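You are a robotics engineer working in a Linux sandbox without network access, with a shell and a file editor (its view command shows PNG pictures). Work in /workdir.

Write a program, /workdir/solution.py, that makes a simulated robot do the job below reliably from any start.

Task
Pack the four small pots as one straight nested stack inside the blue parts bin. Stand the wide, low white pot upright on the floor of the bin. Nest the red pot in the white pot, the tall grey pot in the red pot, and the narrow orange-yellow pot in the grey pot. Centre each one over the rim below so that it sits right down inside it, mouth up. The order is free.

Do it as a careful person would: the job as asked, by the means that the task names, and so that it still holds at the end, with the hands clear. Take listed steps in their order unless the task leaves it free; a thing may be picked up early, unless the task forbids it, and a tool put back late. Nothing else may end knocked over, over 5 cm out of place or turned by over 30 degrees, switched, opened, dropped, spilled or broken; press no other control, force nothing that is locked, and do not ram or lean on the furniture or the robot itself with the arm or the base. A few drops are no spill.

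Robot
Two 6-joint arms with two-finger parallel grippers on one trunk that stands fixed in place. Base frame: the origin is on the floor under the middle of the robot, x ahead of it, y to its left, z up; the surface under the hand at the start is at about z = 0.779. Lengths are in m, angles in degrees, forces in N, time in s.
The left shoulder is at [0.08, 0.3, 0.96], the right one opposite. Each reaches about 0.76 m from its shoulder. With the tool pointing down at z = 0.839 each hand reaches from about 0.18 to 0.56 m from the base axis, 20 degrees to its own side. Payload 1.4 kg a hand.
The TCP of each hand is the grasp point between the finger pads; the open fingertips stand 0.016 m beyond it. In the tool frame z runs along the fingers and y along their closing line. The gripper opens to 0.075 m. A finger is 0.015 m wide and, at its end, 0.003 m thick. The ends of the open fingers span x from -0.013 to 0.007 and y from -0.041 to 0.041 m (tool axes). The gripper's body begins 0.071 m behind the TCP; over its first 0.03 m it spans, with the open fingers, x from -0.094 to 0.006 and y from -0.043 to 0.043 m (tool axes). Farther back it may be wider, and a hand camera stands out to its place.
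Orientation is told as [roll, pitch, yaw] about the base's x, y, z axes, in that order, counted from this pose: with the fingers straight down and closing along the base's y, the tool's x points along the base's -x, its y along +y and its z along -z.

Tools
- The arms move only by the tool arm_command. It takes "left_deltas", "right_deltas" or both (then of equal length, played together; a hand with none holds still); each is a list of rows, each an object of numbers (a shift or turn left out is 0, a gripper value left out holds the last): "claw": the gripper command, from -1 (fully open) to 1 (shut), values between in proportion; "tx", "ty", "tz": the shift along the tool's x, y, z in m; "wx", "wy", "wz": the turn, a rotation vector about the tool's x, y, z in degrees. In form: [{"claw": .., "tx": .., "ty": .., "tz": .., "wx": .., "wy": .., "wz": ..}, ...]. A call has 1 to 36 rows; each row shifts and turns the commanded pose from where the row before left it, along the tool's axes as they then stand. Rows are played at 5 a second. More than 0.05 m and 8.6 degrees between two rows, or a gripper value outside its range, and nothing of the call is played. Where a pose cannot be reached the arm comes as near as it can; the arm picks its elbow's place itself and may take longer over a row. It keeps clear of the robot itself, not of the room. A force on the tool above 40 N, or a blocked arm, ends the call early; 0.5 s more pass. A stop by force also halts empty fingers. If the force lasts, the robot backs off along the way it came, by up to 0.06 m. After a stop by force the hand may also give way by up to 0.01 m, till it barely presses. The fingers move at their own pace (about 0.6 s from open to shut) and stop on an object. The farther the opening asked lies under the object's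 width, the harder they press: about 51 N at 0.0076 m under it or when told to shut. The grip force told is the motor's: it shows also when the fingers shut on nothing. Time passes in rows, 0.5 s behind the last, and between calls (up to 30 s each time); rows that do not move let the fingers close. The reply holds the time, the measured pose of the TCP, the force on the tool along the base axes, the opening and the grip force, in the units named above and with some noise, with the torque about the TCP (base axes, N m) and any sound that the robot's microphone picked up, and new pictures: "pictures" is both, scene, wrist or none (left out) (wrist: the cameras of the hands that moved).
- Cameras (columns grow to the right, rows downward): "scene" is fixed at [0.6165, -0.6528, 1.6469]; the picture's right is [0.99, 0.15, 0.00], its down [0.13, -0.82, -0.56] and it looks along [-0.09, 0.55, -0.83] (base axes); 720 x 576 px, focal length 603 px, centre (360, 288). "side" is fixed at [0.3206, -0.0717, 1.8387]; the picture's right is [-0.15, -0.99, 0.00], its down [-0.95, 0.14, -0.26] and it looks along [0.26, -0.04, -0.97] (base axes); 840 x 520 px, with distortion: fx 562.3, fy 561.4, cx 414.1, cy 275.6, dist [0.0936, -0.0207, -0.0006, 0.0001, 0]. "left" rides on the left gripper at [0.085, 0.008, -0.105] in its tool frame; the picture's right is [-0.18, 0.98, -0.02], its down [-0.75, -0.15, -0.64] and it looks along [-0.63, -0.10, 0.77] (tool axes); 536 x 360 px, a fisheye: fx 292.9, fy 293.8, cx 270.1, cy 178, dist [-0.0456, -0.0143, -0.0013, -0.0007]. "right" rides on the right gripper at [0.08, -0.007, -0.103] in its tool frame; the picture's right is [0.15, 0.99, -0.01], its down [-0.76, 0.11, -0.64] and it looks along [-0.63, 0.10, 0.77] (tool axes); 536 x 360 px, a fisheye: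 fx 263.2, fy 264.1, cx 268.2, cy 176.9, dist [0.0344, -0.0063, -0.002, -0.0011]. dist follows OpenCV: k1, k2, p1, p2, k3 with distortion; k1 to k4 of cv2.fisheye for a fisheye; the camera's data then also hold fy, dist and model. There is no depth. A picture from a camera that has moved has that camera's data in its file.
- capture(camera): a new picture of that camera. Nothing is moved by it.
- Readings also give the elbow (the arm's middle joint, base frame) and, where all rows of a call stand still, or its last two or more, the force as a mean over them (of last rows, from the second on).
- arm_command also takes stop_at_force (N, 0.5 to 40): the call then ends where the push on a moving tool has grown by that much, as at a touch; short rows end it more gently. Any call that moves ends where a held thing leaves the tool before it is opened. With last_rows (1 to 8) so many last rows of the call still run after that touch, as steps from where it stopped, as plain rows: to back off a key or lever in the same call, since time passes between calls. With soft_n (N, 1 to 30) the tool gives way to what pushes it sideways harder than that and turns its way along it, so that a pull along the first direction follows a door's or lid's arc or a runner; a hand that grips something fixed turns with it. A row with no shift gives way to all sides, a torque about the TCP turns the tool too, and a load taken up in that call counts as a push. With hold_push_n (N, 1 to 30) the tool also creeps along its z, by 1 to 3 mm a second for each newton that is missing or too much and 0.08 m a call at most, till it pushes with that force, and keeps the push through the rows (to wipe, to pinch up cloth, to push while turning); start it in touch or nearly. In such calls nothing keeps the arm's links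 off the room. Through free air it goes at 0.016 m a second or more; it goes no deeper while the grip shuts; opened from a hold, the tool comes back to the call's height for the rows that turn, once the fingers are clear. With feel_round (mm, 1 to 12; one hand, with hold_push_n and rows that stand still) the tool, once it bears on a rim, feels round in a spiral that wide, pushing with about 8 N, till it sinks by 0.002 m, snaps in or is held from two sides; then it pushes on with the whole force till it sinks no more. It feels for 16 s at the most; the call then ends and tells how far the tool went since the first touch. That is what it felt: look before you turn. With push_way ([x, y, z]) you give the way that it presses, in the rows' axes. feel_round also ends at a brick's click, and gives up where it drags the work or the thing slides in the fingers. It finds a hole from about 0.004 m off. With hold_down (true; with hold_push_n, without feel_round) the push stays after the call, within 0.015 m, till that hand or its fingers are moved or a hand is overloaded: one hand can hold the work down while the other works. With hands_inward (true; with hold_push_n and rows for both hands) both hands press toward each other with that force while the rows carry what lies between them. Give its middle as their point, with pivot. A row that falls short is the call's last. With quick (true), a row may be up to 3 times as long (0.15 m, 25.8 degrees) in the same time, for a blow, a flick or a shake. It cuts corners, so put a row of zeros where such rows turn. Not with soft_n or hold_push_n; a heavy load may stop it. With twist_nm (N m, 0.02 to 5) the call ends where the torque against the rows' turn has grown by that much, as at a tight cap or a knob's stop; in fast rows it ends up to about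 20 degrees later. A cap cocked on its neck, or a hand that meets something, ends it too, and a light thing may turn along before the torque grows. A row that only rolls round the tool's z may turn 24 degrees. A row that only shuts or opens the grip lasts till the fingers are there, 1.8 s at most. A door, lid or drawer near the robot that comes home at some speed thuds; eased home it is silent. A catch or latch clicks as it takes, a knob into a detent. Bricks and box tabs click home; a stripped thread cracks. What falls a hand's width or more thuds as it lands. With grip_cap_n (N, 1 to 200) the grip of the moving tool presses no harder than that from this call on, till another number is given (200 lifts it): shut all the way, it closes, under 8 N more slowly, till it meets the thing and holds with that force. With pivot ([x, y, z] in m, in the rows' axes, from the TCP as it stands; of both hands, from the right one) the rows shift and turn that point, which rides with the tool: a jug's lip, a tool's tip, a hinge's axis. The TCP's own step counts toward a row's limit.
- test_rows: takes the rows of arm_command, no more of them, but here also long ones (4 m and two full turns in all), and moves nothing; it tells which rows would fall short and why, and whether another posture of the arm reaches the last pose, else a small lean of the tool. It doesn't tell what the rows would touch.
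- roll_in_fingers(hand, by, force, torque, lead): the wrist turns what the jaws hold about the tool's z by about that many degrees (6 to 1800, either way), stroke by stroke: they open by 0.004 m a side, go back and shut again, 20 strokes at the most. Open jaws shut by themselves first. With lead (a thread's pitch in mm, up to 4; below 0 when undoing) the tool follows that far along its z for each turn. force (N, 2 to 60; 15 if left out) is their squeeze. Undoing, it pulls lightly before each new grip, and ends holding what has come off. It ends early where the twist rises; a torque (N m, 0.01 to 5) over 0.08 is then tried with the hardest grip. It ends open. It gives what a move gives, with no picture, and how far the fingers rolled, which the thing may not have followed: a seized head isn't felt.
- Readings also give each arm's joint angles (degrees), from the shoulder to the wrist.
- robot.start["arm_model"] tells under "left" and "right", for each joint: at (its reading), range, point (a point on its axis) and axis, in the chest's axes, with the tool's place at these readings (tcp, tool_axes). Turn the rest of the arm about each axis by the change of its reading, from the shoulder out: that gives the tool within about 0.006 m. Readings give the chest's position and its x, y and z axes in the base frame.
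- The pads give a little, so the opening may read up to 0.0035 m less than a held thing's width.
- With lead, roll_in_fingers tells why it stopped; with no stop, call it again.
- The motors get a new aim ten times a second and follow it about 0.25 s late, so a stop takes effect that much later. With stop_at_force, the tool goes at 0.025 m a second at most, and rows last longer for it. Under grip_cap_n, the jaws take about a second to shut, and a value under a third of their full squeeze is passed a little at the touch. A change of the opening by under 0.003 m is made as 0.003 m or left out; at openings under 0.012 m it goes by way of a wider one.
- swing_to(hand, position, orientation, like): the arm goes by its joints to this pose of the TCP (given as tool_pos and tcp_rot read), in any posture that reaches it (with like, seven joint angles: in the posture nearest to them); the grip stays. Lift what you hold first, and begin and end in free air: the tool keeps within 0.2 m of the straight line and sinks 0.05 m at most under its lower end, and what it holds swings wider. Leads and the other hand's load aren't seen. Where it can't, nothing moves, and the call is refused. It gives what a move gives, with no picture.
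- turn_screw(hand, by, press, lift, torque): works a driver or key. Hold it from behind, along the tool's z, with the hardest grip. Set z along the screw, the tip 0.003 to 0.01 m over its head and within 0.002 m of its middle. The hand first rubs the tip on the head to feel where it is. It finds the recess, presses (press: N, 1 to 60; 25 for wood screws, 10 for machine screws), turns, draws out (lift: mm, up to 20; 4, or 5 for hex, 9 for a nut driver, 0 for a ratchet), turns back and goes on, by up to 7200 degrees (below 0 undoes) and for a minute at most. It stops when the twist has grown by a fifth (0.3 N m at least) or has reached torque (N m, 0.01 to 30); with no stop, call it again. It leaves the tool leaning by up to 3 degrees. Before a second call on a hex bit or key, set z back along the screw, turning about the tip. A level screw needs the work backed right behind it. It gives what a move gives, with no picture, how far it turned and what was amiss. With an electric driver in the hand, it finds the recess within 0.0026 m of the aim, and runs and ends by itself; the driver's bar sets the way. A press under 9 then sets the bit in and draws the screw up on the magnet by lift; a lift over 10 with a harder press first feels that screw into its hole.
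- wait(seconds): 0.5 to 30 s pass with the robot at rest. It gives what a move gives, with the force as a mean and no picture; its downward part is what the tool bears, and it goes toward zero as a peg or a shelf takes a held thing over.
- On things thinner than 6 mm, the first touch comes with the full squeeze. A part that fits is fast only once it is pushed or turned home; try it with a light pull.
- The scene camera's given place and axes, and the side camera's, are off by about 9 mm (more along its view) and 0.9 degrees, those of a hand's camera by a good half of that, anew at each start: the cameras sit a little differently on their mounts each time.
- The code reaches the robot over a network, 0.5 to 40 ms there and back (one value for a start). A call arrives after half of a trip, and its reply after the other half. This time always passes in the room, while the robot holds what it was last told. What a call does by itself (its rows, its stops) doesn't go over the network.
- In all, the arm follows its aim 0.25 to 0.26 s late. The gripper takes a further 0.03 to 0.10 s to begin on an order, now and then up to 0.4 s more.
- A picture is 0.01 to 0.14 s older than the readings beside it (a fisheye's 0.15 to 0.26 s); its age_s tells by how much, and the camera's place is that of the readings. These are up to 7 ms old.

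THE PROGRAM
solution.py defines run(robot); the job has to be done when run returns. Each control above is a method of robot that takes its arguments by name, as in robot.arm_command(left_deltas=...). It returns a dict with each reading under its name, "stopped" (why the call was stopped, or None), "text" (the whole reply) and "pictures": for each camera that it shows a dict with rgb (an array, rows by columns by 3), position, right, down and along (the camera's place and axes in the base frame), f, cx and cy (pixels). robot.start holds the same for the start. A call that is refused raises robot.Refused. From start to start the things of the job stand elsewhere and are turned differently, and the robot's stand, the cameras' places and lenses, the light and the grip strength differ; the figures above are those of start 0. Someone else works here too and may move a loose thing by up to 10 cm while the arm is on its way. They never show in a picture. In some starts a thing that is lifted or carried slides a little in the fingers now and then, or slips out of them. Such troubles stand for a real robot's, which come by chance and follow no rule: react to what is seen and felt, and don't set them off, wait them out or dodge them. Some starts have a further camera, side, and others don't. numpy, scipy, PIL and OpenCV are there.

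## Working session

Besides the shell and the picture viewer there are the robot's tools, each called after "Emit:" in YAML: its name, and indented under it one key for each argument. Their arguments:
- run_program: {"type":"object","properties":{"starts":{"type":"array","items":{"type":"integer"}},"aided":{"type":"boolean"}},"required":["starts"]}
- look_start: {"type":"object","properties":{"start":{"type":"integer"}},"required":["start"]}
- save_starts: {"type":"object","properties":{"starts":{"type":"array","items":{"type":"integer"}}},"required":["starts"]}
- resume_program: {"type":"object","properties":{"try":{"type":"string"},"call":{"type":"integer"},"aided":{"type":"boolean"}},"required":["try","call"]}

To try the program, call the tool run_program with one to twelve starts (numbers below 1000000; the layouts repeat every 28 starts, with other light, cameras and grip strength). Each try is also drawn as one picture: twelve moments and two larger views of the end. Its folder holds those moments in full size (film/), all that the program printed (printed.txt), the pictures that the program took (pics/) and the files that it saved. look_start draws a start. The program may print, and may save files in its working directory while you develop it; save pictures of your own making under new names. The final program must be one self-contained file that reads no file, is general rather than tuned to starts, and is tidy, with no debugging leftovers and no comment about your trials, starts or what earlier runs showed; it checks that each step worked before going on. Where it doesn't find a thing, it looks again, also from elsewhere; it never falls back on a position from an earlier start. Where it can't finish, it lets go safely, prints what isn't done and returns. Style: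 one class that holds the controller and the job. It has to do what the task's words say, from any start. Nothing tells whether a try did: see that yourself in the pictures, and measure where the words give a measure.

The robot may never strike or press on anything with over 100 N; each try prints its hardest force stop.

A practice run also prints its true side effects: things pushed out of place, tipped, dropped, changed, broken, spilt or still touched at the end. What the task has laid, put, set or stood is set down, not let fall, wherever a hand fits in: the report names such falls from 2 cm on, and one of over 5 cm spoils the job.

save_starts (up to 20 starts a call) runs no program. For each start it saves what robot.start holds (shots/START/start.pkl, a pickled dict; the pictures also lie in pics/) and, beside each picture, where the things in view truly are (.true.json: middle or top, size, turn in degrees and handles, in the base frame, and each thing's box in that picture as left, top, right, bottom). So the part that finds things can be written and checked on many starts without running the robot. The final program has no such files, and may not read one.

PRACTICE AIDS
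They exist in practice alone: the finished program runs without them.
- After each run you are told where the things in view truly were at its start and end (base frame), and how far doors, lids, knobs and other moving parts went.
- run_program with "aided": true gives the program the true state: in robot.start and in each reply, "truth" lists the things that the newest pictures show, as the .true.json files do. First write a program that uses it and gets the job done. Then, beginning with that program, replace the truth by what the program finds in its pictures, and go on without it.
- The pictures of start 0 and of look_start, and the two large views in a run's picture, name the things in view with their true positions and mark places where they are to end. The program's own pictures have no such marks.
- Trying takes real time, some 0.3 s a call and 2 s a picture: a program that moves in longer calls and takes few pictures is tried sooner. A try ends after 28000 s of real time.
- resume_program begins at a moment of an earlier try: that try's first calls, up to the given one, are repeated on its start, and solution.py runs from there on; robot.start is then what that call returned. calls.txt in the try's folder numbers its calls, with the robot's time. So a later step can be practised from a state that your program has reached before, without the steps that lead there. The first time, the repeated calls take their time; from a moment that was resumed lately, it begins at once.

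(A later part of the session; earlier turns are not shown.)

```bash
cd /workdir && cat src/e_move.py src/f_plan.py
```

```text
    # ------------------------------------------------------------ moving

    def read_arm(self, hand):
        """Take the joint angles from the readings; a move loosens what is known of the play."""
        arm, sign = self.arms[hand], -1 if hand == "left" else 1
        angles = np.delete(self.reading[hand + "_joint angles"], 2) - [0, 0, 0, 0, 90, 0]
        q = angles * [sign, 1, 1, 1, sign, sign] * DEG
        rot = Rotation.from_euler("xyz", self.reading[hand + "_tcp_rot"], degrees=True).as_matrix()
        points, axes, pose = chain(arm.base, q)
        weight = np.array([1, 1, 1, 0.15, 0.15, 0.15])
        jacobian = (np.c_[np.cross(axes, pose[:3, 3] - points), axes] * weight).T
        miss = weight * difference(frame(self.reading[hand + "_tool_pos"], rot * [-1, 1, -1]), pose)
        q = q + np.linalg.solve(jacobian.T @ jacobian + 0.005 * np.eye(6), jacobian.T @ miss)
        moved = 0 if arm.q is None else np.abs(q - arm.q).max() / DEG
        if moved > 0.12:
            kept, slot = 0.93 * np.exp(-moved / 60), self.slots[hand, "play"]
            self.mean[slot] *= kept
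            self.cov[slot] *= kept
            self.cov[:, slot] *= kept
            self.loosen((hand, "play"), PLAY * np.sqrt(1 - kept ** 2))
        arm.q = q

    def balls(self, hand, width=None):
        """Balls that cover a hand and what it holds, in tool axes."""
        balls = [hand_balls(hand, self.reading[hand + "_width"] if width is None else width)]
        for name, thing in self.things.items():
            if thing.holder == hand and width is None:
                balls.append(np.c_[apply(nudged(thing.origin, self.value(name)), corners_of(name)), np.zeros(40)])
        return np.vstack(balls)

    def arm_balls(self, hand):
        """Centres and radii of balls that cover an arm where it stands."""
        arm, balls = self.arms[hand], self.balls(hand, self.reading[hand + "_width"])
        links = polyline(chain(arm.base, arm.q)[0][1:4], (6, 6))[0]
        return np.vstack([links, apply(self.tool(hand), balls[:, :3])]), np.r_[12 * [0.038], balls[:, 3] + 0.004]

    def joints(self, hand, pose, least_bend=10 * DEG):
        """Joint readings that truly put the tool at these poses, and the reach that is left."""
        q, spare = joints_for(self.arms[hand].base, nudged(pose, -self.value((hand, "play"))), least_bend)
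        return q - self.joint_error(hand, q - self.joint_error(hand, q)), spare

    def command(self, hand, rows):
        """Play rows on one arm and take in the readings; a stop is a setback."""
        for first in range(0, len(rows), 36):
            reply = self.robot.arm_command(**{hand + "_deltas": rows[first:first + 36]})
            self.reading.update(reply)
            self.read_arm(hand)
            if reply["stopped"] or "out of reach" in reply["text"]:
                self.arms[hand].aim = self.arms[hand].q
                raise RuntimeError(reply["stopped"] or f"the {hand} hand fell short")

    def follow(self, hand, path, width=None):
        """Go through these joint readings, aiming ahead of each joint by its lag."""
        arm = self.arms[hand]
        path = np.vstack([arm.q, np.clip(path, *(JOINT_RANGE + [[DEG], [-DEG]]))])
        lead, aims = arm.aim - arm.q, [arm.aim]
        for q, step in zip(path[1:], np.diff(path, axis=0)):
            moving = np.clip(step / (0.2 * DEG), -1, 1)
            lead = lead + moving * arm.lag - np.abs(moving) * lead
            aims.append(q + lead)
        rows = rows_through(arm.base, np.array(aims))
        if width is not None:
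            rows[0]["claw"] = 1 - 2 * width / OPEN
        arm.goal = path[-1]
        self.command(hand, rows + [{"tx": 0.0}])
        self.moved(hand, path, np.array(aims))  # DEV
        miss = np.clip(arm.goal - arm.q, -1.5 * DEG, 1.5 * DEG)
        arm.aim = aims[-1] - 0.4 * miss
        arm.lag = np.clip(arm.lag + 0.07 * moving * miss, 0.3 * JOINT_LAG, 2 * JOINT_LAG)

    def glide(self, hand, goal, step=0.012):
        """Go straight to a pose."""
        self.follow(hand, self.joints(hand, between(self.tool(hand), goal, step))[0])

    def settle(self, hand, goal, tolerance, point=(0, 0, 0)):
        """Bring this point of the tool to its place in a pose, sinking in short steps; returns what is left."""
        misses = []
        while True:
            miss = (goal - self.tool(hand))[:3] @ [*point, 1]
            self.note("settle", miss * 1000)  # DEV
            misses.append(np.linalg.norm(miss))
            stalled = len(misses) > 2 and misses[-1] > max(0.004, misses[-2] - 0.2 * min(misses[-2], 0.025))
            if np.linalg.norm(miss / tolerance) < 1 or stalled or len(misses) > 5 + misses[0] / 0.025:
                return miss
            self.glide(hand, shifted(goal, max(0, -miss[2] - 0.027) * UP))

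    def travel(self, hand, goal, width=None):
        """Go to a pose on a track that skirts the shoulder, as high as the things under it demand."""
        start = self.tool(hand)
        track = np.concatenate([start[None], between(start, goal, 0.025)])
        outward = (track[:, :3, 3] - self.arms[hand].base) * [1, 1, 0]
        radius = np.linalg.norm(outward, axis=1, keepdims=True)
        track = shifted(track, unit(outward) * np.maximum(min(radius[0], radius[-1], 0.3) - radius, 0))
        poses = shifted(track[:, None], np.outer(np.arange(0, 0.2, 0.01), UP))
        q = np.clip(self.joints(hand, poses, 20 * DEG)[0], *JOINT_RANGE)
        balls = self.balls(hand) if width is None else np.vstack([self.balls(hand), self.balls(hand, width)])
        tight = self.clearance(self.tool(hand, q), balls, self.obstacles(hand)) < 0.02
        levels = (tight[:, :-1] * np.arange(1, tight.shape[1])).max(1)
        levels = ndimage.maximum_filter1d(levels, 3)
        levels = np.minimum(np.maximum.accumulate(levels), np.maximum.accumulate(levels[::-1])[::-1])
        path = np.vstack([q[0, 2:levels[0]:2], q[np.arange(len(q)), levels], q[-1, :levels[-1]:2][::-1]])
        self.follow(hand, path[int(levels[0] == 0):], width)

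    def fold(self, hand, toward, posture=FOLDED):
        """Draw an arm back or raise it, with its camera facing a place."""
        arm = self.arms[hand]
        way = toward - arm.base
        goal = np.r_[np.arctan2(way[1], way[0]), posture[1:]]
        if self.edge is None or self.from_cabinet(self.tool(hand, goal), self.balls(hand)) < 0.05:
            goal[1:] = FOLDED[1:]
        if min(np.abs(arm.q - known)[1:].max() for known in (FOLDED, LOOKOUT)) > 10 * DEG:
            self.travel(hand, self.tool(hand, np.r_[arm.q[0], FOLDED[1:]]))
        if np.abs(arm.q - goal).max() > 5 * DEG:
            self.follow(hand, [goal], OPEN)

    def grip(self, hand, width):
        self.command(hand, [{"claw": 1 - 2 * width / OPEN}, {"tx": 0.0}])
        return self.reading[hand + "_width"]

    # ------------------------------------------------------------ planning

    def obstacles(self, hand, without=()):
        """A search tree over the other arm and the things at rest."""
        centres, radii = self.arm_balls(HANDS[hand == "left"])
        clouds = [(centres[:, None] + radii[:, None, None] * unit(grid(*3 * [(-1, 0, 1)]))).reshape(-1, 3)]
        clouds += [apply(self.pose(name), self.scale(name) * surface_of(name))
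                   for name, thing in self.things.items() if thing.holder not in HANDS and name not in without]
        return cKDTree(np.vstack(clouds))

    def clearance(self, poses, balls, obstacles):
        centres = apply(poses, balls[:, :3])
        gaps = np.minimum(obstacles.query(centres, distance_upper_bound=0.065)[0], centres[..., 2] - self.bench() + 0.008)
        return (gaps - balls[:, 3]).min(-1)

    def from_cabinet(self, poses, balls):
        """Distance from the cabinet, which is taken to reach as far right as the things allow."""
        centres = apply(np.linalg.inv(self.edge) @ poses, balls[:, :3])
        corner = self.ground[self.ground[:, 0] > STRIP + 0.012, 1].max(initial=-np.inf) + 0.03
        return (np.maximum(STRIP - centres[..., 0], corner - centres[..., 1]) - balls[:, 3]).min(-1)

    def stances(self, hand, holds, pots, lift, without):
        """The cost of each pose of a pot, each hold (tool pose and opening) and each heading.

        The hand has to come down by the lift; the things named in `without` are no obstacles.
        """
        obstacles = self.obstacles(hand, without)
        costs = np.zeros((len(pots), len(holds), len(HEADINGS)))
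        for cost, (hold, width) in zip(np.swapaxes(costs, 0, 1), holds):
            poses = pots[:, None] @ frame(rot=about(2, HEADINGS)) @ hold
            for height in (0, lift):
                q, spare = self.joints(hand, shifted(poses, height * UP))
                margin = np.minimum(q - JOINT_RANGE[0], JOINT_RANGE[1] - q).min(-1)
                np.maximum(cost, 0.02 / np.maximum(spare + 0.002, 0.002) + steeply((0.003 - spare) / 0.001)
                           + steeply((10 * DEG - margin) / (2 * DEG)) + 0.3 * (q[..., 4:] ** 2).sum(-1), out=cost)
            near = cost < HOPELESS
            if near.any():
                poses, balls = poses[near], hand_balls(hand, width)
                cost[near] += (steeply((0.012 - self.clearance(poses, balls, obstacles)) / 0.004)
                               + steeply((0.018 - self.from_cabinet(poses, balls)) / 0.007))
                for snag in self.snags:
                    apart = (poses - snag)[:, :3] @ [0, 0, -0.12, 1] / [0.025, 0.025, 0.08]
                    cost[near] += 6 * np.exp(-(apart ** 2).sum(1))
        return costs

    def final_stances(self, hand, name, grasps, spots):
        """The costs of setting a pot into its place in a stack at each of these spots."""
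        below, floor = BELOW[name]
        stack = list(POTS)[:list(POTS).index(name) + 1]
        rest = self.bench() + sum(BELOW[pot][1] for pot in stack)
        entry = rest + (0.03 if below == "bin" else POTS[below][2] - floor + 0.007)
        level = max(rest, entry + 0.007 - POTS[name][2])
        pots = frame(np.c_[spots[:, :2], np.full(len(spots), level)])
        return self.stances(hand, [(g.leave, g.free) for g in grasps], pots, entry - level, stack)

    def pick_stances(self, hand, name, grasps):
        """The costs of taking a pot where it is."""
        without = [name, *self.stack] if self.things[name].holder else [name]
        costs = self.stances(hand, [(g.take, g.wide) for g in grasps], self.pose(name)[None], 0.02, without)
        return costs[0] + [[grasp.cost] for grasp in grasps]

    def choose_spot(self):
        """The place on the bin's floor, in its axes, to which all four pots are brought most easily."""
        room = self.scale("bin") * np.array(BIN[:2]) - POTS["white"][0] - 0.016
        local = grid(np.linspace(-1, 1, 3), np.linspace(-1, 1, 7), [0])
        spots = apply(self.pose("bin"), local * [*room, 0])
        total = 0.7 * (local ** 4).sum(1)
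        for name in POTS:
            grasps = grasps_of(name)
            picks = np.array([self.pick_stances(hand, name, grasps).min(-1) for hand in HANDS])
            finals = np.array([self.final_stances(hand, name, grasps, spots).min(-1) for hand in HANDS])
            total += np.minimum((picks[:, None] + finals).min((0, 2)), picks.min() + 2 * REGRASP + finals.min((0, 2)))
        self.note("spot", local[total.argmin()], total.min())  # DEV
        return local[total.argmin()] * [*room, 0]

    def free_spots(self, name):
        """Places on the bench where a pot can be set down on its way, with a cost for each."""
        along = np.arange(self.ground[:, 1].min() + 0.04, self.ground[:, 1].max() - 0.04, 0.025)
        spots = apply(self.edge, grid(np.arange(0.09, STRIP - 0.06, 0.025), along, [self.bench()]))
        gaps = self.obstacles("left", [name]).query(spots + 0.04 * UP)[0] - POTS[name][0]
        costs = steeply((0.03 - gaps) / 0.008)
        free = costs <= max(6, costs.min())
        return spots[free], costs[free]

    def plan(self, name):
        """The next transfer of a pot toward the stack: straight there, or to a place for a new grasp."""
        grasps, spots = grasps_of(name), self.rest(name)[None]
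        takes = np.array([self.pick_stances(hand, name, grasps) for hand in HANDS])
        leaves = np.array([self.final_stances(hand, name, grasps, spots) for hand in HANDS])
        picks, finals = takes.min(-1)[:, None], leaves.min(-1)
        totals = picks + finals
        if totals.min() > picks.min() + finals.min() + REGRASP:
            stops, costs = self.free_spots(name)
            holds = [(g.leave, min(g.wide, g.free + 0.01)) for g in grasps]
            visits = np.array([self.stances(hand, holds, frame(stops), 0.02, [name]) for hand in HANDS])
            onward = (visits.min(-1) + [grasp.cost for grasp in grasps]
                      + np.minimum(finals, finals.min() + 3 * REGRASP)).min((0, 2))
            totals = np.hstack([totals, picks + visits.min(-1) + (REGRASP + costs + onward)[:, None]])
            leaves, spots = np.hstack([leaves, visits]), np.vstack([spots, stops])
        h, s, g = np.unravel_index(totals.argmin(), totals.shape)
        self.note("plan", name, HANDS[h], "final" if s == 0 else spots[s], "tilt", "%.0f%s" % (np.arccos(-grasps[g].take[2, 2]) / DEG, "tip" * (grasps[g].take is not grasps[g].leave)), "side", grasps[g].side, "gcost %.1f pick %.1f total %.1f direct %.1f" % (grasps[g].cost, picks[h, 0, g], totals.min(), totals[:, 0].min()))  # DEV
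        if totals.min() > HOPELESS:
            raise RuntimeError(f"no hand can bring the {name} pot to the stack")
        return SimpleNamespace(name=name, hand=HANDS[h], grasp=grasps[g], spot=spots[s], final=s == 0,
                               take=HEADINGS[takes[h, g].argmin()], leave=HEADINGS[leaves[h, s, g].argmin()])

    def plan_turn(self, name):
        """How to take a pot that has stuck in the stack, and leave it turned by 20 degrees."""
        bare = max(self.mouth(name)[2] - self.mouth(BELOW[name][0])[2] - 0.002, 0.003)
        grasps = [grasp for grasp in grasps_of(name, bare) if grasp.take is grasp.leave]
        takes = np.array([self.pick_stances(hand, name, grasps) for hand in HANDS])
        totals = takes + np.roll(takes, -5, -1)
        h, g, k = np.unravel_index(totals.argmin(), totals.shape)
        self.note("plan", name, HANDS[h], "TURN", "tilt", round(np.arccos(-grasps[g].take[2, 2]) / DEG), "bare %.4f total %.1f" % (bare, totals.min()))  # DEV
        return SimpleNamespace(name=name, hand=HANDS[h], grasp=grasps[g], final=True,
                               take=HEADINGS[k], leave=HEADINGS[k] + HEADINGS[5])
```

```bash
cd /workdir && cat src/g_job.py src/z_dev.py build.sh exp/harness.py
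```

```text
    # ------------------------------------------------------------ finding the things

    def look(self, *cameras):
        return [self.view(camera, self.robot.capture(camera=camera)["pictures"][camera]) for camera in cameras]

    def confirm(self, views, name):
        """Fit a thing in these views; the fit is kept only if they bear it out."""
        before = self.mean.copy(), self.cov.copy()
        verdicts = [self.register(view, name) for view in views]
        seen = verdicts.count(True) >= max(1, verdicts.count(False))
        if not seen:
            self.mean, self.cov = before
        self.checked(name, views, verdicts)  # DEV
        return seen

    def track(self, views, name):
        """Confirm a thing where it stood on the bench, or else search for it."""
        if name in self.things:
            self.unsettle(name, 0.004)
            if self.confirm(views, name):
                return True
        if name == "bin":
            pose, merit = self.find_bin(views)
        else:
            foot, merit = self.find_pot(views, name, self.pose("bin")[:3, 3], 0.65)
            pose = frame(foot)
        if merit > 0.15:
            self.locate(name, pose, [0.012, 0.012, 0, 0, 0, 0.1 * (name == "bin")])
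            if self.confirm(views, name):
                return True
        if name != "bin":
            self.things.pop(name, None)
        return False

    def survey(self):
        """Draw the arms back and look for the bin and the loose pots; returns those not seen from anywhere."""
        missing = [name for name in (*COLOURED, "grey", "white") if name not in self.stack]
        for aside, posture in itertools.product((0, 0.3, -0.3), (FOLDED, LOOKOUT)):
            middle = self.pose("bin")[:3, 3] if "bin" in self.things else np.array([0.6, 0, 0])
            for hand in HANDS:
                self.fold(hand, middle + [0, aside, 0], posture)
            views = self.look(*self.fixed, *HANDS)
            if "bin" not in missing or self.track(views, "bin"):
                missing = [name for name in missing if name != "bin" and not self.track(views, name)]
                self.find_edge(views)
            if not missing:
                break
        return missing

    def gauge(self, views, name):
        """How high the top pot sits over its place in the stack; None if it is not seen there."""
        rest, below = self.rest(name), BELOW[name][0]
        heights = np.arange(-0.006, POTS[below][2], 0.002)
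        merits = np.zeros(len(heights))
        for (k, height), view in itertools.product(enumerate(heights), views):
            self.locate(name, frame(rest + height * UP), np.zeros(6))
            edges, pose = self.outline(view, name), np.linalg.inv(self.eye(view)) @ self.pose(name)
            if len(edges.points):
                merit, shown = self.support(view, name, apply(pose, edges.points), edges.tangents @ pose[:3, :3].T,
                                            edges.outer, apply(pose, POTS[name][2] / 2 * UP[None]))
                merits[k] += ((merit - 0.15) * shown) @ edges.weights
        self.note("gauge", name, np.round(merits).astype(int))  # DEV
        height = heights[merits.argmax()]
        loose = 0.2 if name == "red" and height < STUCK else 1
        self.locate(name, frame(rest + loose * height * UP), [0.002, 0.002, *loose * np.array([0.003, DEG, DEG]), 0], below)
        seen = self.confirm(views, name) or merits.max() > 20
        return self.pose(name)[2, 3] - self.rest(name)[2] if seen else None

    def inspect(self):
        """Look at the stack from close by, and gauge the pot on top."""
        name = self.stack.pop()
        top = self.rest(name)
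        hand = min(HANDS, key=lambda side: np.linalg.norm(top - self.arms[side].base))
        other = HANDS[hand == "left"]
        way = unit((top - self.arms[hand].base) * [1, 1, 0])
        goal = frame(np.r_[(top - 0.06 * way)[:2], self.bench() + 0.2],
                     about(2, np.arctan2(way[1], way[0])) @ about(1, -10 * DEG) @ DOWN)
        try:
            self.fold(other, top)
            self.travel(hand, self.tool(hand, self.joints(hand, goal, 40 * DEG)[0]), OPEN)
            views = self.look(*self.fixed, hand, other)
            self.follow_stack(views, 0.004)
        finally:
            self.stack.append(name)
        if name == "white":
            return 0.0 if self.confirm(views, name) else None
        return self.gauge(views, name)

    def follow_stack(self, views, slid):
        """Fit the bin and the top of the stack in it, which may have slid by about so much."""
        self.unsettle("bin", slid)
        seen = self.confirm(views, "bin")
        if self.stack:
            self.unsettle("white", slid)
            seen |= self.confirm(views, self.stack[-1])
        return seen

    def rest(self, name):
        """Where the foot of a pot belongs."""
        below, floor = BELOW[name]
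        if below == "bin":
            return apply(self.pose("bin"), self.spot[None])[0] + floor * UP
        return np.r_[self.mouth(below)[:2], self.pose(below)[2, 3] + floor]

    def stack_up(self, name):
        """Take a pot to be in its place, until a look at the stack says otherwise."""
        self.locate(name, frame(self.rest(name)), [0.005, 0.005, 0, 0, 0, 0], BELOW[name][0])
        self.stack.append(name)

    # ------------------------------------------------------------ handling the pots

    def holds(self, move):
        width = self.reading[move.hand + "_width"]
        return 0.0007 < width < 0.014 if move.grasp.side else 0.04 < width < 2 * POTS[move.name][0] + 0.0025

    def watch(self, move, cameras, slid=0.0005):
        """Look again at a held pot and at the stack."""
        if not self.holds(move):
            raise RuntimeError(f"the {move.name} pot is not in the fingers")
        views = self.look(*cameras)
        if not self.follow_stack(views, slid) and move.final and not self.follow_stack(views, 0.008):
            raise RuntimeError("the bin is no longer where it was")
        for shift, tilt in ((0.002, 3 * DEG), (0.006, 10 * DEG)):
            self.unsettle(move.name, shift, tilt)
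            if self.confirm(views, move.name):
                return
        if move.final:
            raise RuntimeError(f"the {move.name} pot has slid in the fingers")

    def approach(self, move):
        """Bring the open fingers round a pot, steering by the hand's camera."""
        name, hand = move.name, move.hand
        planned = self.pose(name)[:3, 3]

        def over(height):
            return self.pose(name) @ frame(height * UP, about(2, move.take)) @ move.grasp.take

        self.travel(hand, over(0.05), move.grasp.wide)
        for height, cameras in ((0.026, (hand, *self.fixed)), (0, (hand,))):
            views = self.look(*cameras)
            if self.things[name].holder:
                seen = self.follow_stack(views, 0.002)
            else:
                self.unsettle(name, 0.006)
                seen = self.confirm(views, name)
            if not seen or np.linalg.norm(self.pose(name)[:3, 3] - planned) > 0.025:
                raise RuntimeError(f"the {name} pot is no longer where it was")
            if not height:
                self.settle(hand, over(0.026), [0.002, 0.002, 0.004])
            miss = self.settle(hand, over(height), 0.002 if self.things[name].holder else 0.003)
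        if np.linalg.norm(miss) > 0.009:
            raise RuntimeError(f"the fingers did not get round the {name} pot")

    def pick(self, move):
        """Take a pot and lift it a little."""
        name, hand, grasp = move.name, move.hand, move.grasp
        self.approach(move)
        width = self.grip(hand, 0)
        # Only a narrow band of a stuck pot is bare: the width tells if the fingers are over or under it.
        for _ in range(4 if self.things[name].holder else 0):
            self.tell(move, "band")  # DEV
            if self.holds(move):
                break
            self.grip(hand, grasp.wide)
            self.settle(hand, shifted(self.tool(hand), (0.003 if width > 0.04 else -0.003) * UP), 0.0015)
            width = self.grip(hand, 0)
        if not self.holds(move):
            raise RuntimeError(f"the fingers missed the {name} pot")
        held, tipped = np.linalg.inv(grasp.leave), grasp.take is not grasp.leave
        if not tipped:
            met = np.linalg.inv(self.tool(hand)) @ self.pose(name) @ frame(rot=about(2, move.take))
            held = shifted(met, [0, held[1, 3] - met[1, 3], 0])
        self.locate(name, self.tool(hand) @ held, np.zeros(6), hand)
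        self.unsettle(name, 0.008 if tipped else 0.002, 4 * DEG)
        self.settle(hand, shifted(self.tool(hand), 0.018 * UP), 0.008)
        self.watch(move, (hand, *self.fixed))
        self.tell(move, "lifted")  # DEV
        grasp.leave = np.linalg.inv(self.pose(name)) @ self.tool(hand)

    def lead(self, move, foot):
        """The tool's pose that holds the pot upright with its foot there, and the foot in tool axes."""
        held = nudged(self.things[move.name].origin, self.value(move.name))
        return frame(foot, about(2, move.leave)) @ np.linalg.inv(held), held[:3, 3]

    def bring(self, move, foot, tolerance):
        goal, point = self.lead(move, foot)
        return self.settle(move.hand, goal, tolerance, point)

    def stand(self, move):
        """Set the held pot on the bench or on the floor of the bin."""
        def foot():
            return self.rest(move.name) if move.final else np.r_[move.spot[:2], self.bench()]

        heights = (BIN[2] + 0.015, 0.03) if move.final else (0.025,)
        self.travel(move.hand, self.lead(move, foot() + heights[0] * UP)[0])
        for height in heights:
            self.bring(move, foot() + height * UP, 0.006)
            self.watch(move, (move.hand, *self.fixed))
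            self.bring(move, foot() + height * UP, 0.005)
        miss = self.bring(move, foot(), [0.006, 0.006, 0.003])
        self.tell(move, "down")  # DEV
        if miss[2] < -0.012:
            raise RuntimeError(f"the {move.name} pot does not come down")

    def enter(self, move):
        """Centre the held pot over the rim below and dip it in, trying a little aside if it lands on the rim."""
        name, hand, below = move.name, move.hand, BELOW[move.name][0]
        cameras = (hand, *self.fixed, HANDS[hand == "left"])
        self.travel(hand, self.lead(move, np.r_[self.mouth(below)[:2], self.bench() + BIN[2] + 0.04])[0])
        self.watch(move, cameras, 0.002)
        for attempt in range(8):
            aside = 0.0005 * attempt * about(2, 2.4 * attempt)[:, 0]
            self.bring(move, self.mouth(below) + 0.009 * UP, 0.003)
            for _ in range(3):
                self.watch(move, cameras)
                off = np.linalg.norm((self.pose(name)[:3, 3] - self.mouth(below) - aside)[:2])
                self.bring(move, self.mouth(below) + aside + 0.005 * UP, [0.001, 0.001, 0.003])
                if off < 0.003:
                    break
            self.tell(move, "hover")  # DEV
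            self.glide(hand, self.lead(move, self.mouth(below) + aside - 0.018 * UP)[0], 0.004)
            self.watch(move, cameras, 0.002)
            self.tell(move, "entered")  # DEV
            if self.pose(name)[2, 3] < self.mouth(below)[2] - 0.009:
                return
        raise RuntimeError(f"the {name} pot does not enter the {below} pot")

    def lower(self, move):
        """Let the held pot down inside the one below, as far as the fingers can follow."""
        end = self.rest(move.name)
        if not move.grasp.side:
            fingers = hand_balls(move.hand, OPEN)[:36]
            lowest = (apply(self.lead(move, end)[0], fingers[:, :3])[:, 2] - fingers[:, 3]).min()
            end[2] += self.mouth(BELOW[move.name][0])[2] + 0.002 - lowest
        miss = self.bring(move, end, [0.004, 0.004, 0.0025])
        self.tell(move, "down")  # DEV
        if miss[2] < -0.015:
            raise RuntimeError(f"the {move.name} pot does not come down")

    def release(self, move):
        """Open the fingers and draw them up out of the pot."""
        foot = np.r_[self.pose(move.name)[:2, 3], self.bench()]
        self.grip(move.hand, move.grasp.free)
        if move.final:
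            self.stack_up(move.name)
        else:
            self.locate(move.name, frame(foot), [0.004, 0.004, 0, 0, 0, 0])
        self.settle(move.hand, shifted(self.tool(move.hand), 0.03 * UP), 0.008)

    def transfer(self, move):
        """Carry out a planned move from the grasp to the release."""
        self.move, stuck = move, self.things[move.name].holder
        self.pick(move)
        if stuck:
            self.bring(move, self.pose(move.name)[:3, 3], 0.004)
        elif move.final:
            costs = self.final_stances(move.hand, move.name, [move.grasp], self.rest(move.name)[None])
            move.leave = HEADINGS[costs.argmin()]
        if not (move.final and self.stack):
            self.stand(move)
        else:
            if not stuck:
                self.enter(move)
            self.lower(move)
        self.release(move)
        self.move = None

    def break_off(self):
        """End a move that has failed: set down what is still held, and take the fingers clear."""
        move = self.move
        name, hand = move.name, move.hand
        self.snags.append(self.tool(hand, self.arms[hand].goal))
        carried = name in self.things and self.things[name].holder == hand
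        if carried and self.holds(move):
            spots, costs = self.free_spots(name)
            costs = costs[:, None] + self.stances(hand, [(move.grasp.leave, move.grasp.free)], frame(spots), 0.025, [])[:, 0]
            spot, heading = np.unravel_index(costs.argmin(), costs.shape)
            move.final, move.spot, move.leave = False, spots[spot], HEADINGS[heading]
            self.stand(move)
            self.release(move)
        else:
            lost_nearby = carried and np.linalg.norm((self.tool(hand)[:3, 3] - self.rest(name))[:2]) < 0.08
            if lost_nearby or not carried and self.things.get(name) and self.things[name].holder and name not in self.stack:
                self.stack_up(name)
            elif carried:
                del self.things[name]
            self.grip(hand, move.grasp.free if carried else move.grasp.wide)
            self.settle(hand, shifted(self.tool(hand), 0.05 * UP), 0.015)
        self.move = None

    # ------------------------------------------------------------ the job

    def step(self):
        """Check the stack and make the next move; True when the job is done."""
        while self.stack:
            height = self.inspect()
            self.tell(SimpleNamespace(name=self.stack[-1], hand="left"), f"RESULT {height}")  # DEV
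            if height is None:
                del self.things[self.stack.pop()]
            elif height < STUCK:
                break
            else:
                self.retire()
                self.transfer(self.plan_turn(self.stack.pop()))
                return False
        if len(self.stack) == len(POTS):
            return True
        name = list(POTS)[len(self.stack)]
        missing = self.survey()
        if name in missing and "bin" not in missing:
            self.stack_up(name)
        if name in missing or "bin" in missing:
            raise RuntimeError("not found: " + ", ".join(missing))
        if not self.stack:
            self.spot = self.choose_spot()
        self.transfer(self.plan(name))
        return False

    def retire(self):
        for hand in HANDS:
            self.fold(hand, self.pose("bin")[:3, 3] if "bin" in self.things else self.arms[hand].base + [1, 0, 0])

    def attempt(self, action):
        """Carry out an action; a setback is printed and gives None."""
        try:
            return action()
        except (RuntimeError, self.robot.Refused) as setback:
            print(f"Setback: {setback}")
            self.note("SETBACK", setback)  # DEV
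            return None

    def run(self):
        for hand in HANDS:
            self.calibrate_mount(hand, self.robot.start["pictures"][hand])
        for hand in HANDS:
            self.glide(hand, shifted(self.tool(hand), 0.09 * UP), 0.03)
            self.follow(hand, [FOLDED])
        done = False
        for _ in range(20):
            done = self.attempt(self.step)
            for _ in range(3):
                if self.move:
                    self.attempt(self.break_off)
            if done or self.move:
                break
        if self.move:
            self.attempt(lambda: self.release(self.move))
        self.attempt(self.retire)
        print("The four pots are nested in the bin." if done else f"Not done")
    def note(self, *words):  # DEV
        with open("log.txt", "a") as f, np.printoptions(precision=4, suppress=True, linewidth=200): print(self.reading["clock"], *words, file=f)  # DEV
    def checked(self, *a): pass  # DEV
    def tell(self, *a): pass  # DEV
    def moved(self, *a): pass  # DEV
cat src/[a-z]_*.py > sol_dev.py
( cat sol_dev.py; echo; echo "NOSIDE=${1:-0}"; cat exp/harness.py ) > solution.py
python3 -c "import solution"


# ================================================================ dev harness
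import pickle, traceback, copy, time
NAMES={'oil pot':'white','spare pot':'red','brush jar':'grey','resin pot':'orange','tote':'tote','parts bin':'bin'}
class Recorder:
    def __init__(s, robot):
        s._r=robot; s.start=dict(robot.start); s.Refused=robot.Refused; s.log=[]; s.T={}; s._t('start',{},robot.start); s.snaps=[]; s.moves=[]; s.pics=0
        if NOSIDE: s.start['pictures']={k:v for k,v in s.start['pictures'].items() if k!='side'}
    def _t(s,n,k,r):
        for o in r.get('truth') or []: s.T[NAMES.get(o['name'],o['name'])]=o
        r=dict(r); r['pictures']={c:{a:b for a,b in p.items() if a!='rgb'} for c,p in (r.get('pictures') or {}).items()}; s.log.append((n,k,r))
    def __getattr__(s,n):
        def f(**k):
            r=getattr(s._r,n)(**k); s._t(n,k,r); s.pics+=n=='capture'
            if r.get('heard'): s.p.note('HEARD',r['heard'])
            return r
        return f
class Dev(PotPacker):
    def note(s,*w):
        with open("log.txt","a") as f, np.printoptions(precision=1 if w[0] in('settle',) else 3,suppress=True,linewidth=250): print('#%d'%(len(s.robot.log)-1),*w,file=f)
    def look(s,*c):
        s.robot.snaps.append((len(s.robot.log),c,copy.deepcopy({k:v for k,v in s.__dict__.items() if k not in('robot','reading')}),{k:v for k,v in s.reading.items() if k!='pictures'},copy.deepcopy(s.robot.T)))
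        s.note('LOOK',len(s.robot.snaps)-1,c,traceback.extract_stack()[-2].name,traceback.extract_stack()[-3].name); return super().look(*c)
    def moved(s,h,path,aims): s.robot.moves.append((len(s.robot.log)-1,h,path,aims,s.arms[h].q.copy(),[f.name for f in traceback.extract_stack()[-6:-2]]))
    def centre(s,n): return s.pose(n)[:3]@[0,0,(POTS[n][2] if n in POTS else BIN[2])/2*s.scale(n),1]
    def checked(s,n,views,verdicts):
        o=s.robot.T.get(n); v=' '.join(a.name[:2]+{True:'+',False:'X',None:'.'}[b] for a,b in zip(views,verdicts))
        if o: s.note('  chk',n,v,'err',((s.centre(n)-o['centre'])*1e3).round(1),'tilt %.1f/%s'%(np.arccos(min(1,s.pose(n)[2,2]))/DEG,o['tilt']))
        else: s.note('  chk',n,v,s.centre(n))
    def tell(s,m,tag):
        n,b,T=m.name,BELOW[m.name][0],s.robot.T; R=s.reading; h=m.hand
        H=lambda k:(POTS[k][2] if k in POTS else BIN[2])/2*UP
        true=['true',((np.array(T[n]['centre'])-H(n)-T[b]['centre']+H(b))*1e3).round(),'tilt',T[n]['tilt'],T[b]['tilt'],'rel',(T[n]['yaw']-T[b]['yaw']+18)%36-18,b,T[b]['centre']] if n in T and b in T else []
        s.note('TELL',tag,n,'est',((s.centre(n)-H(n)-s.centre(b)+H(b))*1e3).round(1) if n in s.things and b in s.things else None,*true,'F',R[h+'_wrist_force'],'w',R[h+'_width'],'q',(s.arms[h].q/DEG).round())
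def run(robot):
    r=Recorder(robot); t=time.process_time()
    try: r.p=Dev(r); r.p.run()
    except Exception: print(traceback.format_exc())
    r.p.note('END cpu %.0f pics %d clock %.0f'%(time.process_time()-t,r.pics,r.p.reading['clock']))
    pickle.dump(r.moves,open('moves.pkl','wb')); pickle.dump((r.log,r.snaps),open('log.pkl','wb'))
```

```bash
cd /workdir; cat exp/sum.py exp/rp.py exp/ed.py exp/t2.py exp/t4.py exp/pic.py exp/tr.py; ls runs | tail -20; ls runs/012*20* 
```

```text
import sys,glob,re
for d in sorted(glob.glob(f'runs/{sys.argv[1]}_start*'),key=lambda d:int(d.split('start')[1])):
    out=d[5:]+':'
    for l in open(d+'/log.txt'):
        w=l.split(); t=re.search(r'true \[(.*?)\] tilt (\d+) (\d+) rel (\S+)',l); e=re.search(r'est \[(.*?)\]',l)
        f=lambda x:','.join('%d'%round(float(a)) for a in x.split())
        if len(w)<2: continue
        if w[1]=='plan': out+=f"\n   {w[0]} {w[2]} {w[3][0]}{'' if w[4]=='final' else ' RELAY'} t{w[w.index('tilt')+1]} T{w[w.index('total')+1]}"
        elif w[1]=='TELL' and w[2] in('hover','down','RESULT','entered'): out+=f" |{w[2][:4]} "+(f"{f(t[1])} t{t[2]}"+(f" r{t[4][:-2]}" if 'orange' in l else '') if t else '')+(f" (est {f(e[1])})" if e and (w[2]=='RESULT' or not t) else '')
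        elif w[1] in('SETBACK','HEARD'): out+=f" !!{w[0]} "+' '.join(w[2:])[:70]
        elif w[1]=='END': out+='\n   '+l.strip()
    print(out)
"""replay helper: p,views,T = load(run, look_index)"""
import sys,pickle,glob,copy,functools; sys.path[:0]=['.','exp']
from solution import *
np.set_printoptions(precision=3,suppress=True,linewidth=220)
@functools.lru_cache(4)
def data(run):
    log,snaps=pickle.load(open(f'runs/{run}/log.pkl','rb'))
    files=[f for f in sorted(glob.glob(f'runs/{run}/pics/*.png'),key=lambda f:int(f.split('/')[-1].split('_')[0])) if '/000_' not in f]
    caps=[i for i,l in enumerate(log) if l[0]=='capture']
    return log,snaps,dict(zip(caps,files))
def load(run,k,quiet=False):
    log,snaps,files=data(run); i,cams,d,reading,T=snaps[k]
    p=Dev.__new__(Dev); p.__dict__.update(copy.deepcopy(d)); p.reading=dict(reading); p.robot=SimpleNamespace(T=T)
    p.note=(lambda *w:None) if quiet else (lambda *w:print('   ',*w))
    pics=[dict(log[i+j][2]['pictures'][c],rgb=cv2.imread(files[i+j])[...,::-1]) for j,c in enumerate(cams)]
    return p,[p.view(c,x) for c,x in zip(cams,pics)],T
def draw(p,views,names,out='v/a.png',zoom=3,half=70):
    tiles=[]
    for v in views:
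        im=cv2.resize(v.image[...,::-1].astype(np.uint8),None,fx=zoom,fy=zoom,interpolation=cv2.INTER_CUBIC)
        for n,col in zip(names,[(0,255,0),(255,0,255),(0,255,255),(255,255,0),(0,0,255)]):
            e=p.outline(v,n)
            for a in project(v,p.eye(v),apply(p.pose(n),p.scale(n)*e.points)): cv2.circle(im,tuple(np.round((a+.5)*zoom-.5).astype(int).tolist()),1,col,-1)
        c=np.clip(project(v,p.eye(v),p.centre(names[0])),half,np.array(v.image.shape[1::-1])-half).astype(int)*zoom; h=half*zoom
        tiles.append(im[c[1]-h:c[1]+h,c[0]-h:c[0]+h])
    cv2.imwrite(out,np.hstack(tiles))
def sub(f,*pairs):
    s=open(f).read()
    for a,b in zip(pairs[::2],pairs[1::2]):
        assert s.count(a)==1,(f,a,s.count(a)); s=s.replace(a,b)
    open(f,'w').write(s)
def method(f,name,new):
    import re
    s=open(f).read(); m=re.search(r'^( *)def %s\(.*?(?=^\1(def |# ---)|^(def|class|# ---)|\Z)'%name,s,re.S|re.M); assert m,name
    tail='\n\n' if m.group(1) else '\n\n\n'
    open(f,'w').write(s[:m.start()]+(new.strip('\n')+tail if new else '')+s[m.end():])
import sys,os,pickle,time; sys.path[:0]=['exp','.']
from vis import loadtruth
from sol_dev import *
np.set_printoptions(precision=2,suppress=True,linewidth=220)
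EDGES=[(-4,.394),(-1,.455),(44,.49),(2,.315),(3,.47),(-1,.408),(43.5,.48),(44.5,.451),(44,.141),(-51.5,.491),(6.5,.326),(5,.4),(-38.5,.475),(-6,.459),(-42,.323),(6,.458),(-5,.449),(3,.247),(-5,.372),(0,.418),(5,.467),(-2,.421),(38,.484),(-39.5,.477),(-2,.456),(41.5,.472),(-2,.452),(6.5,.472)]
def make(s):
    st=pickle.load(open(f'shots/{s}/start.pkl','rb')); T=loadtruth(s)
    p=PotPacker(SimpleNamespace(start=st)); p.note=lambda *w: print('   ',*w)
    z=T['red']['foot_top_z'][0]; p.believe('bench',[.001],[z])
    p.believe(('bin','scale'),[.001],[T['tote']['size'][1]/.212])
    p.locate('bin',frame([*T['tote']['top'][:2],z],about(2,T['tote']['yaw']*DEG)),np.zeros(6))
    for n in POTS: p.locate(n,frame([*T[n]['centre'][:2],z]),np.zeros(6))
    pass
    a,o=EDGES[int(s)%28]; p.edge=frame(o*about(2,a*DEG)[:,0],about(2,a*DEG)); p.ground=np.vstack([apply(np.linalg.inv(p.edge)@p.pose(n),corners_of(n)) for n in p.things])
    for h in HANDS:
        w=p.pose('bin')[:3,3]-p.arms[h].base; p.arms[h].q=np.r_[np.arctan2(w[1],w[0]),FOLDED[1:]]
    return p
if __name__=='__main__':
  for s in sys.argv[1:]:
    t0=time.time(); p=make(s); print('start',s); p.spot=p.choose_spot(); spot=p.rest('white'); z=p.bench()
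    for n in POTS:
        z+=BELOW[n][1]
        for k in range(4):
            try: m=p.plan(n)
            except RuntimeError as e: print('   FAIL',e); break
            if m.final: break
            p.locate(n,frame(m.spot),np.zeros(6))
        p.locate(n,frame([*spot[:2],z]),np.zeros(6))
    print('    %.0fs'%(time.time()-t0),flush=True)
import sys; sys.path[:0]=['exp','.']
from t2 import *
def need(p,poses,balls,margin):
    c=apply(np.linalg.inv(p.pose('bin'))@poses,balls[:,:3]); w,l,h,f,s=np.array(BIN)*p.scale('bin'); r=balls[:,3]
    d=np.abs(np.maximum(np.abs(c[...,0])-w,np.abs(c[...,1])-l)+.0025)-.0025-margin
    top=np.interp(c[...,1]+r+margin,[-l,s-l],[f,h])
    return np.where(d<r,top-c[...,2]+np.sqrt(np.maximum(r*r-np.maximum(d,0)**2,0)),-1).max(-1)
for s in sys.argv[1:]:
    p=make(s)
    for gap in (.016,.008):
      room=p.scale("bin")*np.array(BIN[:2])-POTS["white"][0]-gap
      local=grid(np.linspace(-1,1,3),np.linspace(-1,1,7),[0]); spots=apply(p.pose("bin"),local*[*room,0])
      print('start',s,'gap',gap,'scale %.2f'%p.scale('bin'))
      for name,z,top,lean in (('white',.004,.03,0),('white',.004,.03,20),('white',.004,.03,35),('red',.008,.061,0)):
        best=np.full(len(spots),1.); info=[None]*len(spots)
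        for hand in HANDS:
          for g in grasps_of(name):
            if g.take is not g.leave: continue
            hinge=frame([0,-g.side*POTS[name][1],0]); hold=hinge@frame(rot=about(0,g.side*lean*DEG))@np.linalg.inv(hinge)@g.leave
            poses=frame(spots+z*UP)[:,None]@frame(rot=about(2,HEADINGS))@hold
            q,spare=p.joints(hand,shifted(poses,(top-z)*UP)); ok=(spare>.003)&(np.minimum(q-JOINT_RANGE[0],JOINT_RANGE[1]-q).min(-1)>5*DEG)
            n=np.ones(ok.shape); n[ok]=need(p,poses[ok],hand_balls(hand,g.free),.004)
            for i in np.flatnonzero(n.min(1)<best): best[i]=n[i].min(); info[i]=(hand,round(np.arccos(-g.take[2,2])/DEG),g.side,round(HEADINGS[n[i].argmin()]/DEG))
        print('  ',name,lean,np.minimum(best*1e3,99).round().astype(int).reshape(3,7).tolist(),info[best.argmin()])
import sys; sys.path[:0]=['exp']
from rp import *
from mont import mont
fs=[]
for a in sys.argv[3:]:
    run,k=a.split(':'); log,snaps,files=data(run); i,cams=snaps[int(k)][:2]; fs+=[files[i+j] for j in range(len(cams))]
mont(fs,int(sys.argv[1]),'v/a.png',float(sys.argv[2]))
import sys,pickle,numpy as np
N={'oil pot':'white','spare pot':'red','brush jar':'grey','resin pot':'orange','tote':'tote','parts bin':'bin'}
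d=pickle.load(open(f'runs/{sys.argv[1]}/log.pkl','rb')); log=d[0] if isinstance(d,tuple) else d
a,b=int(sys.argv[2]),int(sys.argv[3]); names=sys.argv[4:]; T={}
for i,(n,k,r) in enumerate(log):
    for o in r.get('truth') or []: T[N.get(o['name'],o['name'])]=o
    if a<=i<=b and n!='capture':
        h='left' if 'left_deltas' in k else 'right'
        print(i,h[0],len(k.get(h+'_deltas',[])),r.get(h+'_tool_pos'),r.get(h+'_tcp_rot'),'F',r.get(h+'_wrist_force'),r.get(h+'_width'),(r.get('stopped') or '')[:30],*[f"| {x[0]} {T[x]['centre']} y{T[x]['yaw']:.0f} t{T[x]['tilt']}" for x in names])
011_start2
011_start3
011_start35
011_start4
011_start5
011_start6
011_start8
011_start9
012_start13
012_start14
012_start15
012_start16
012_start17
012_start19
012_start2
012_start20
012_start21
012_start22
012_start4
012_start9
calls.txt
film
film.png
log.pkl
log.txt
moves.pkl
pics
printed.txt
solution.py
```

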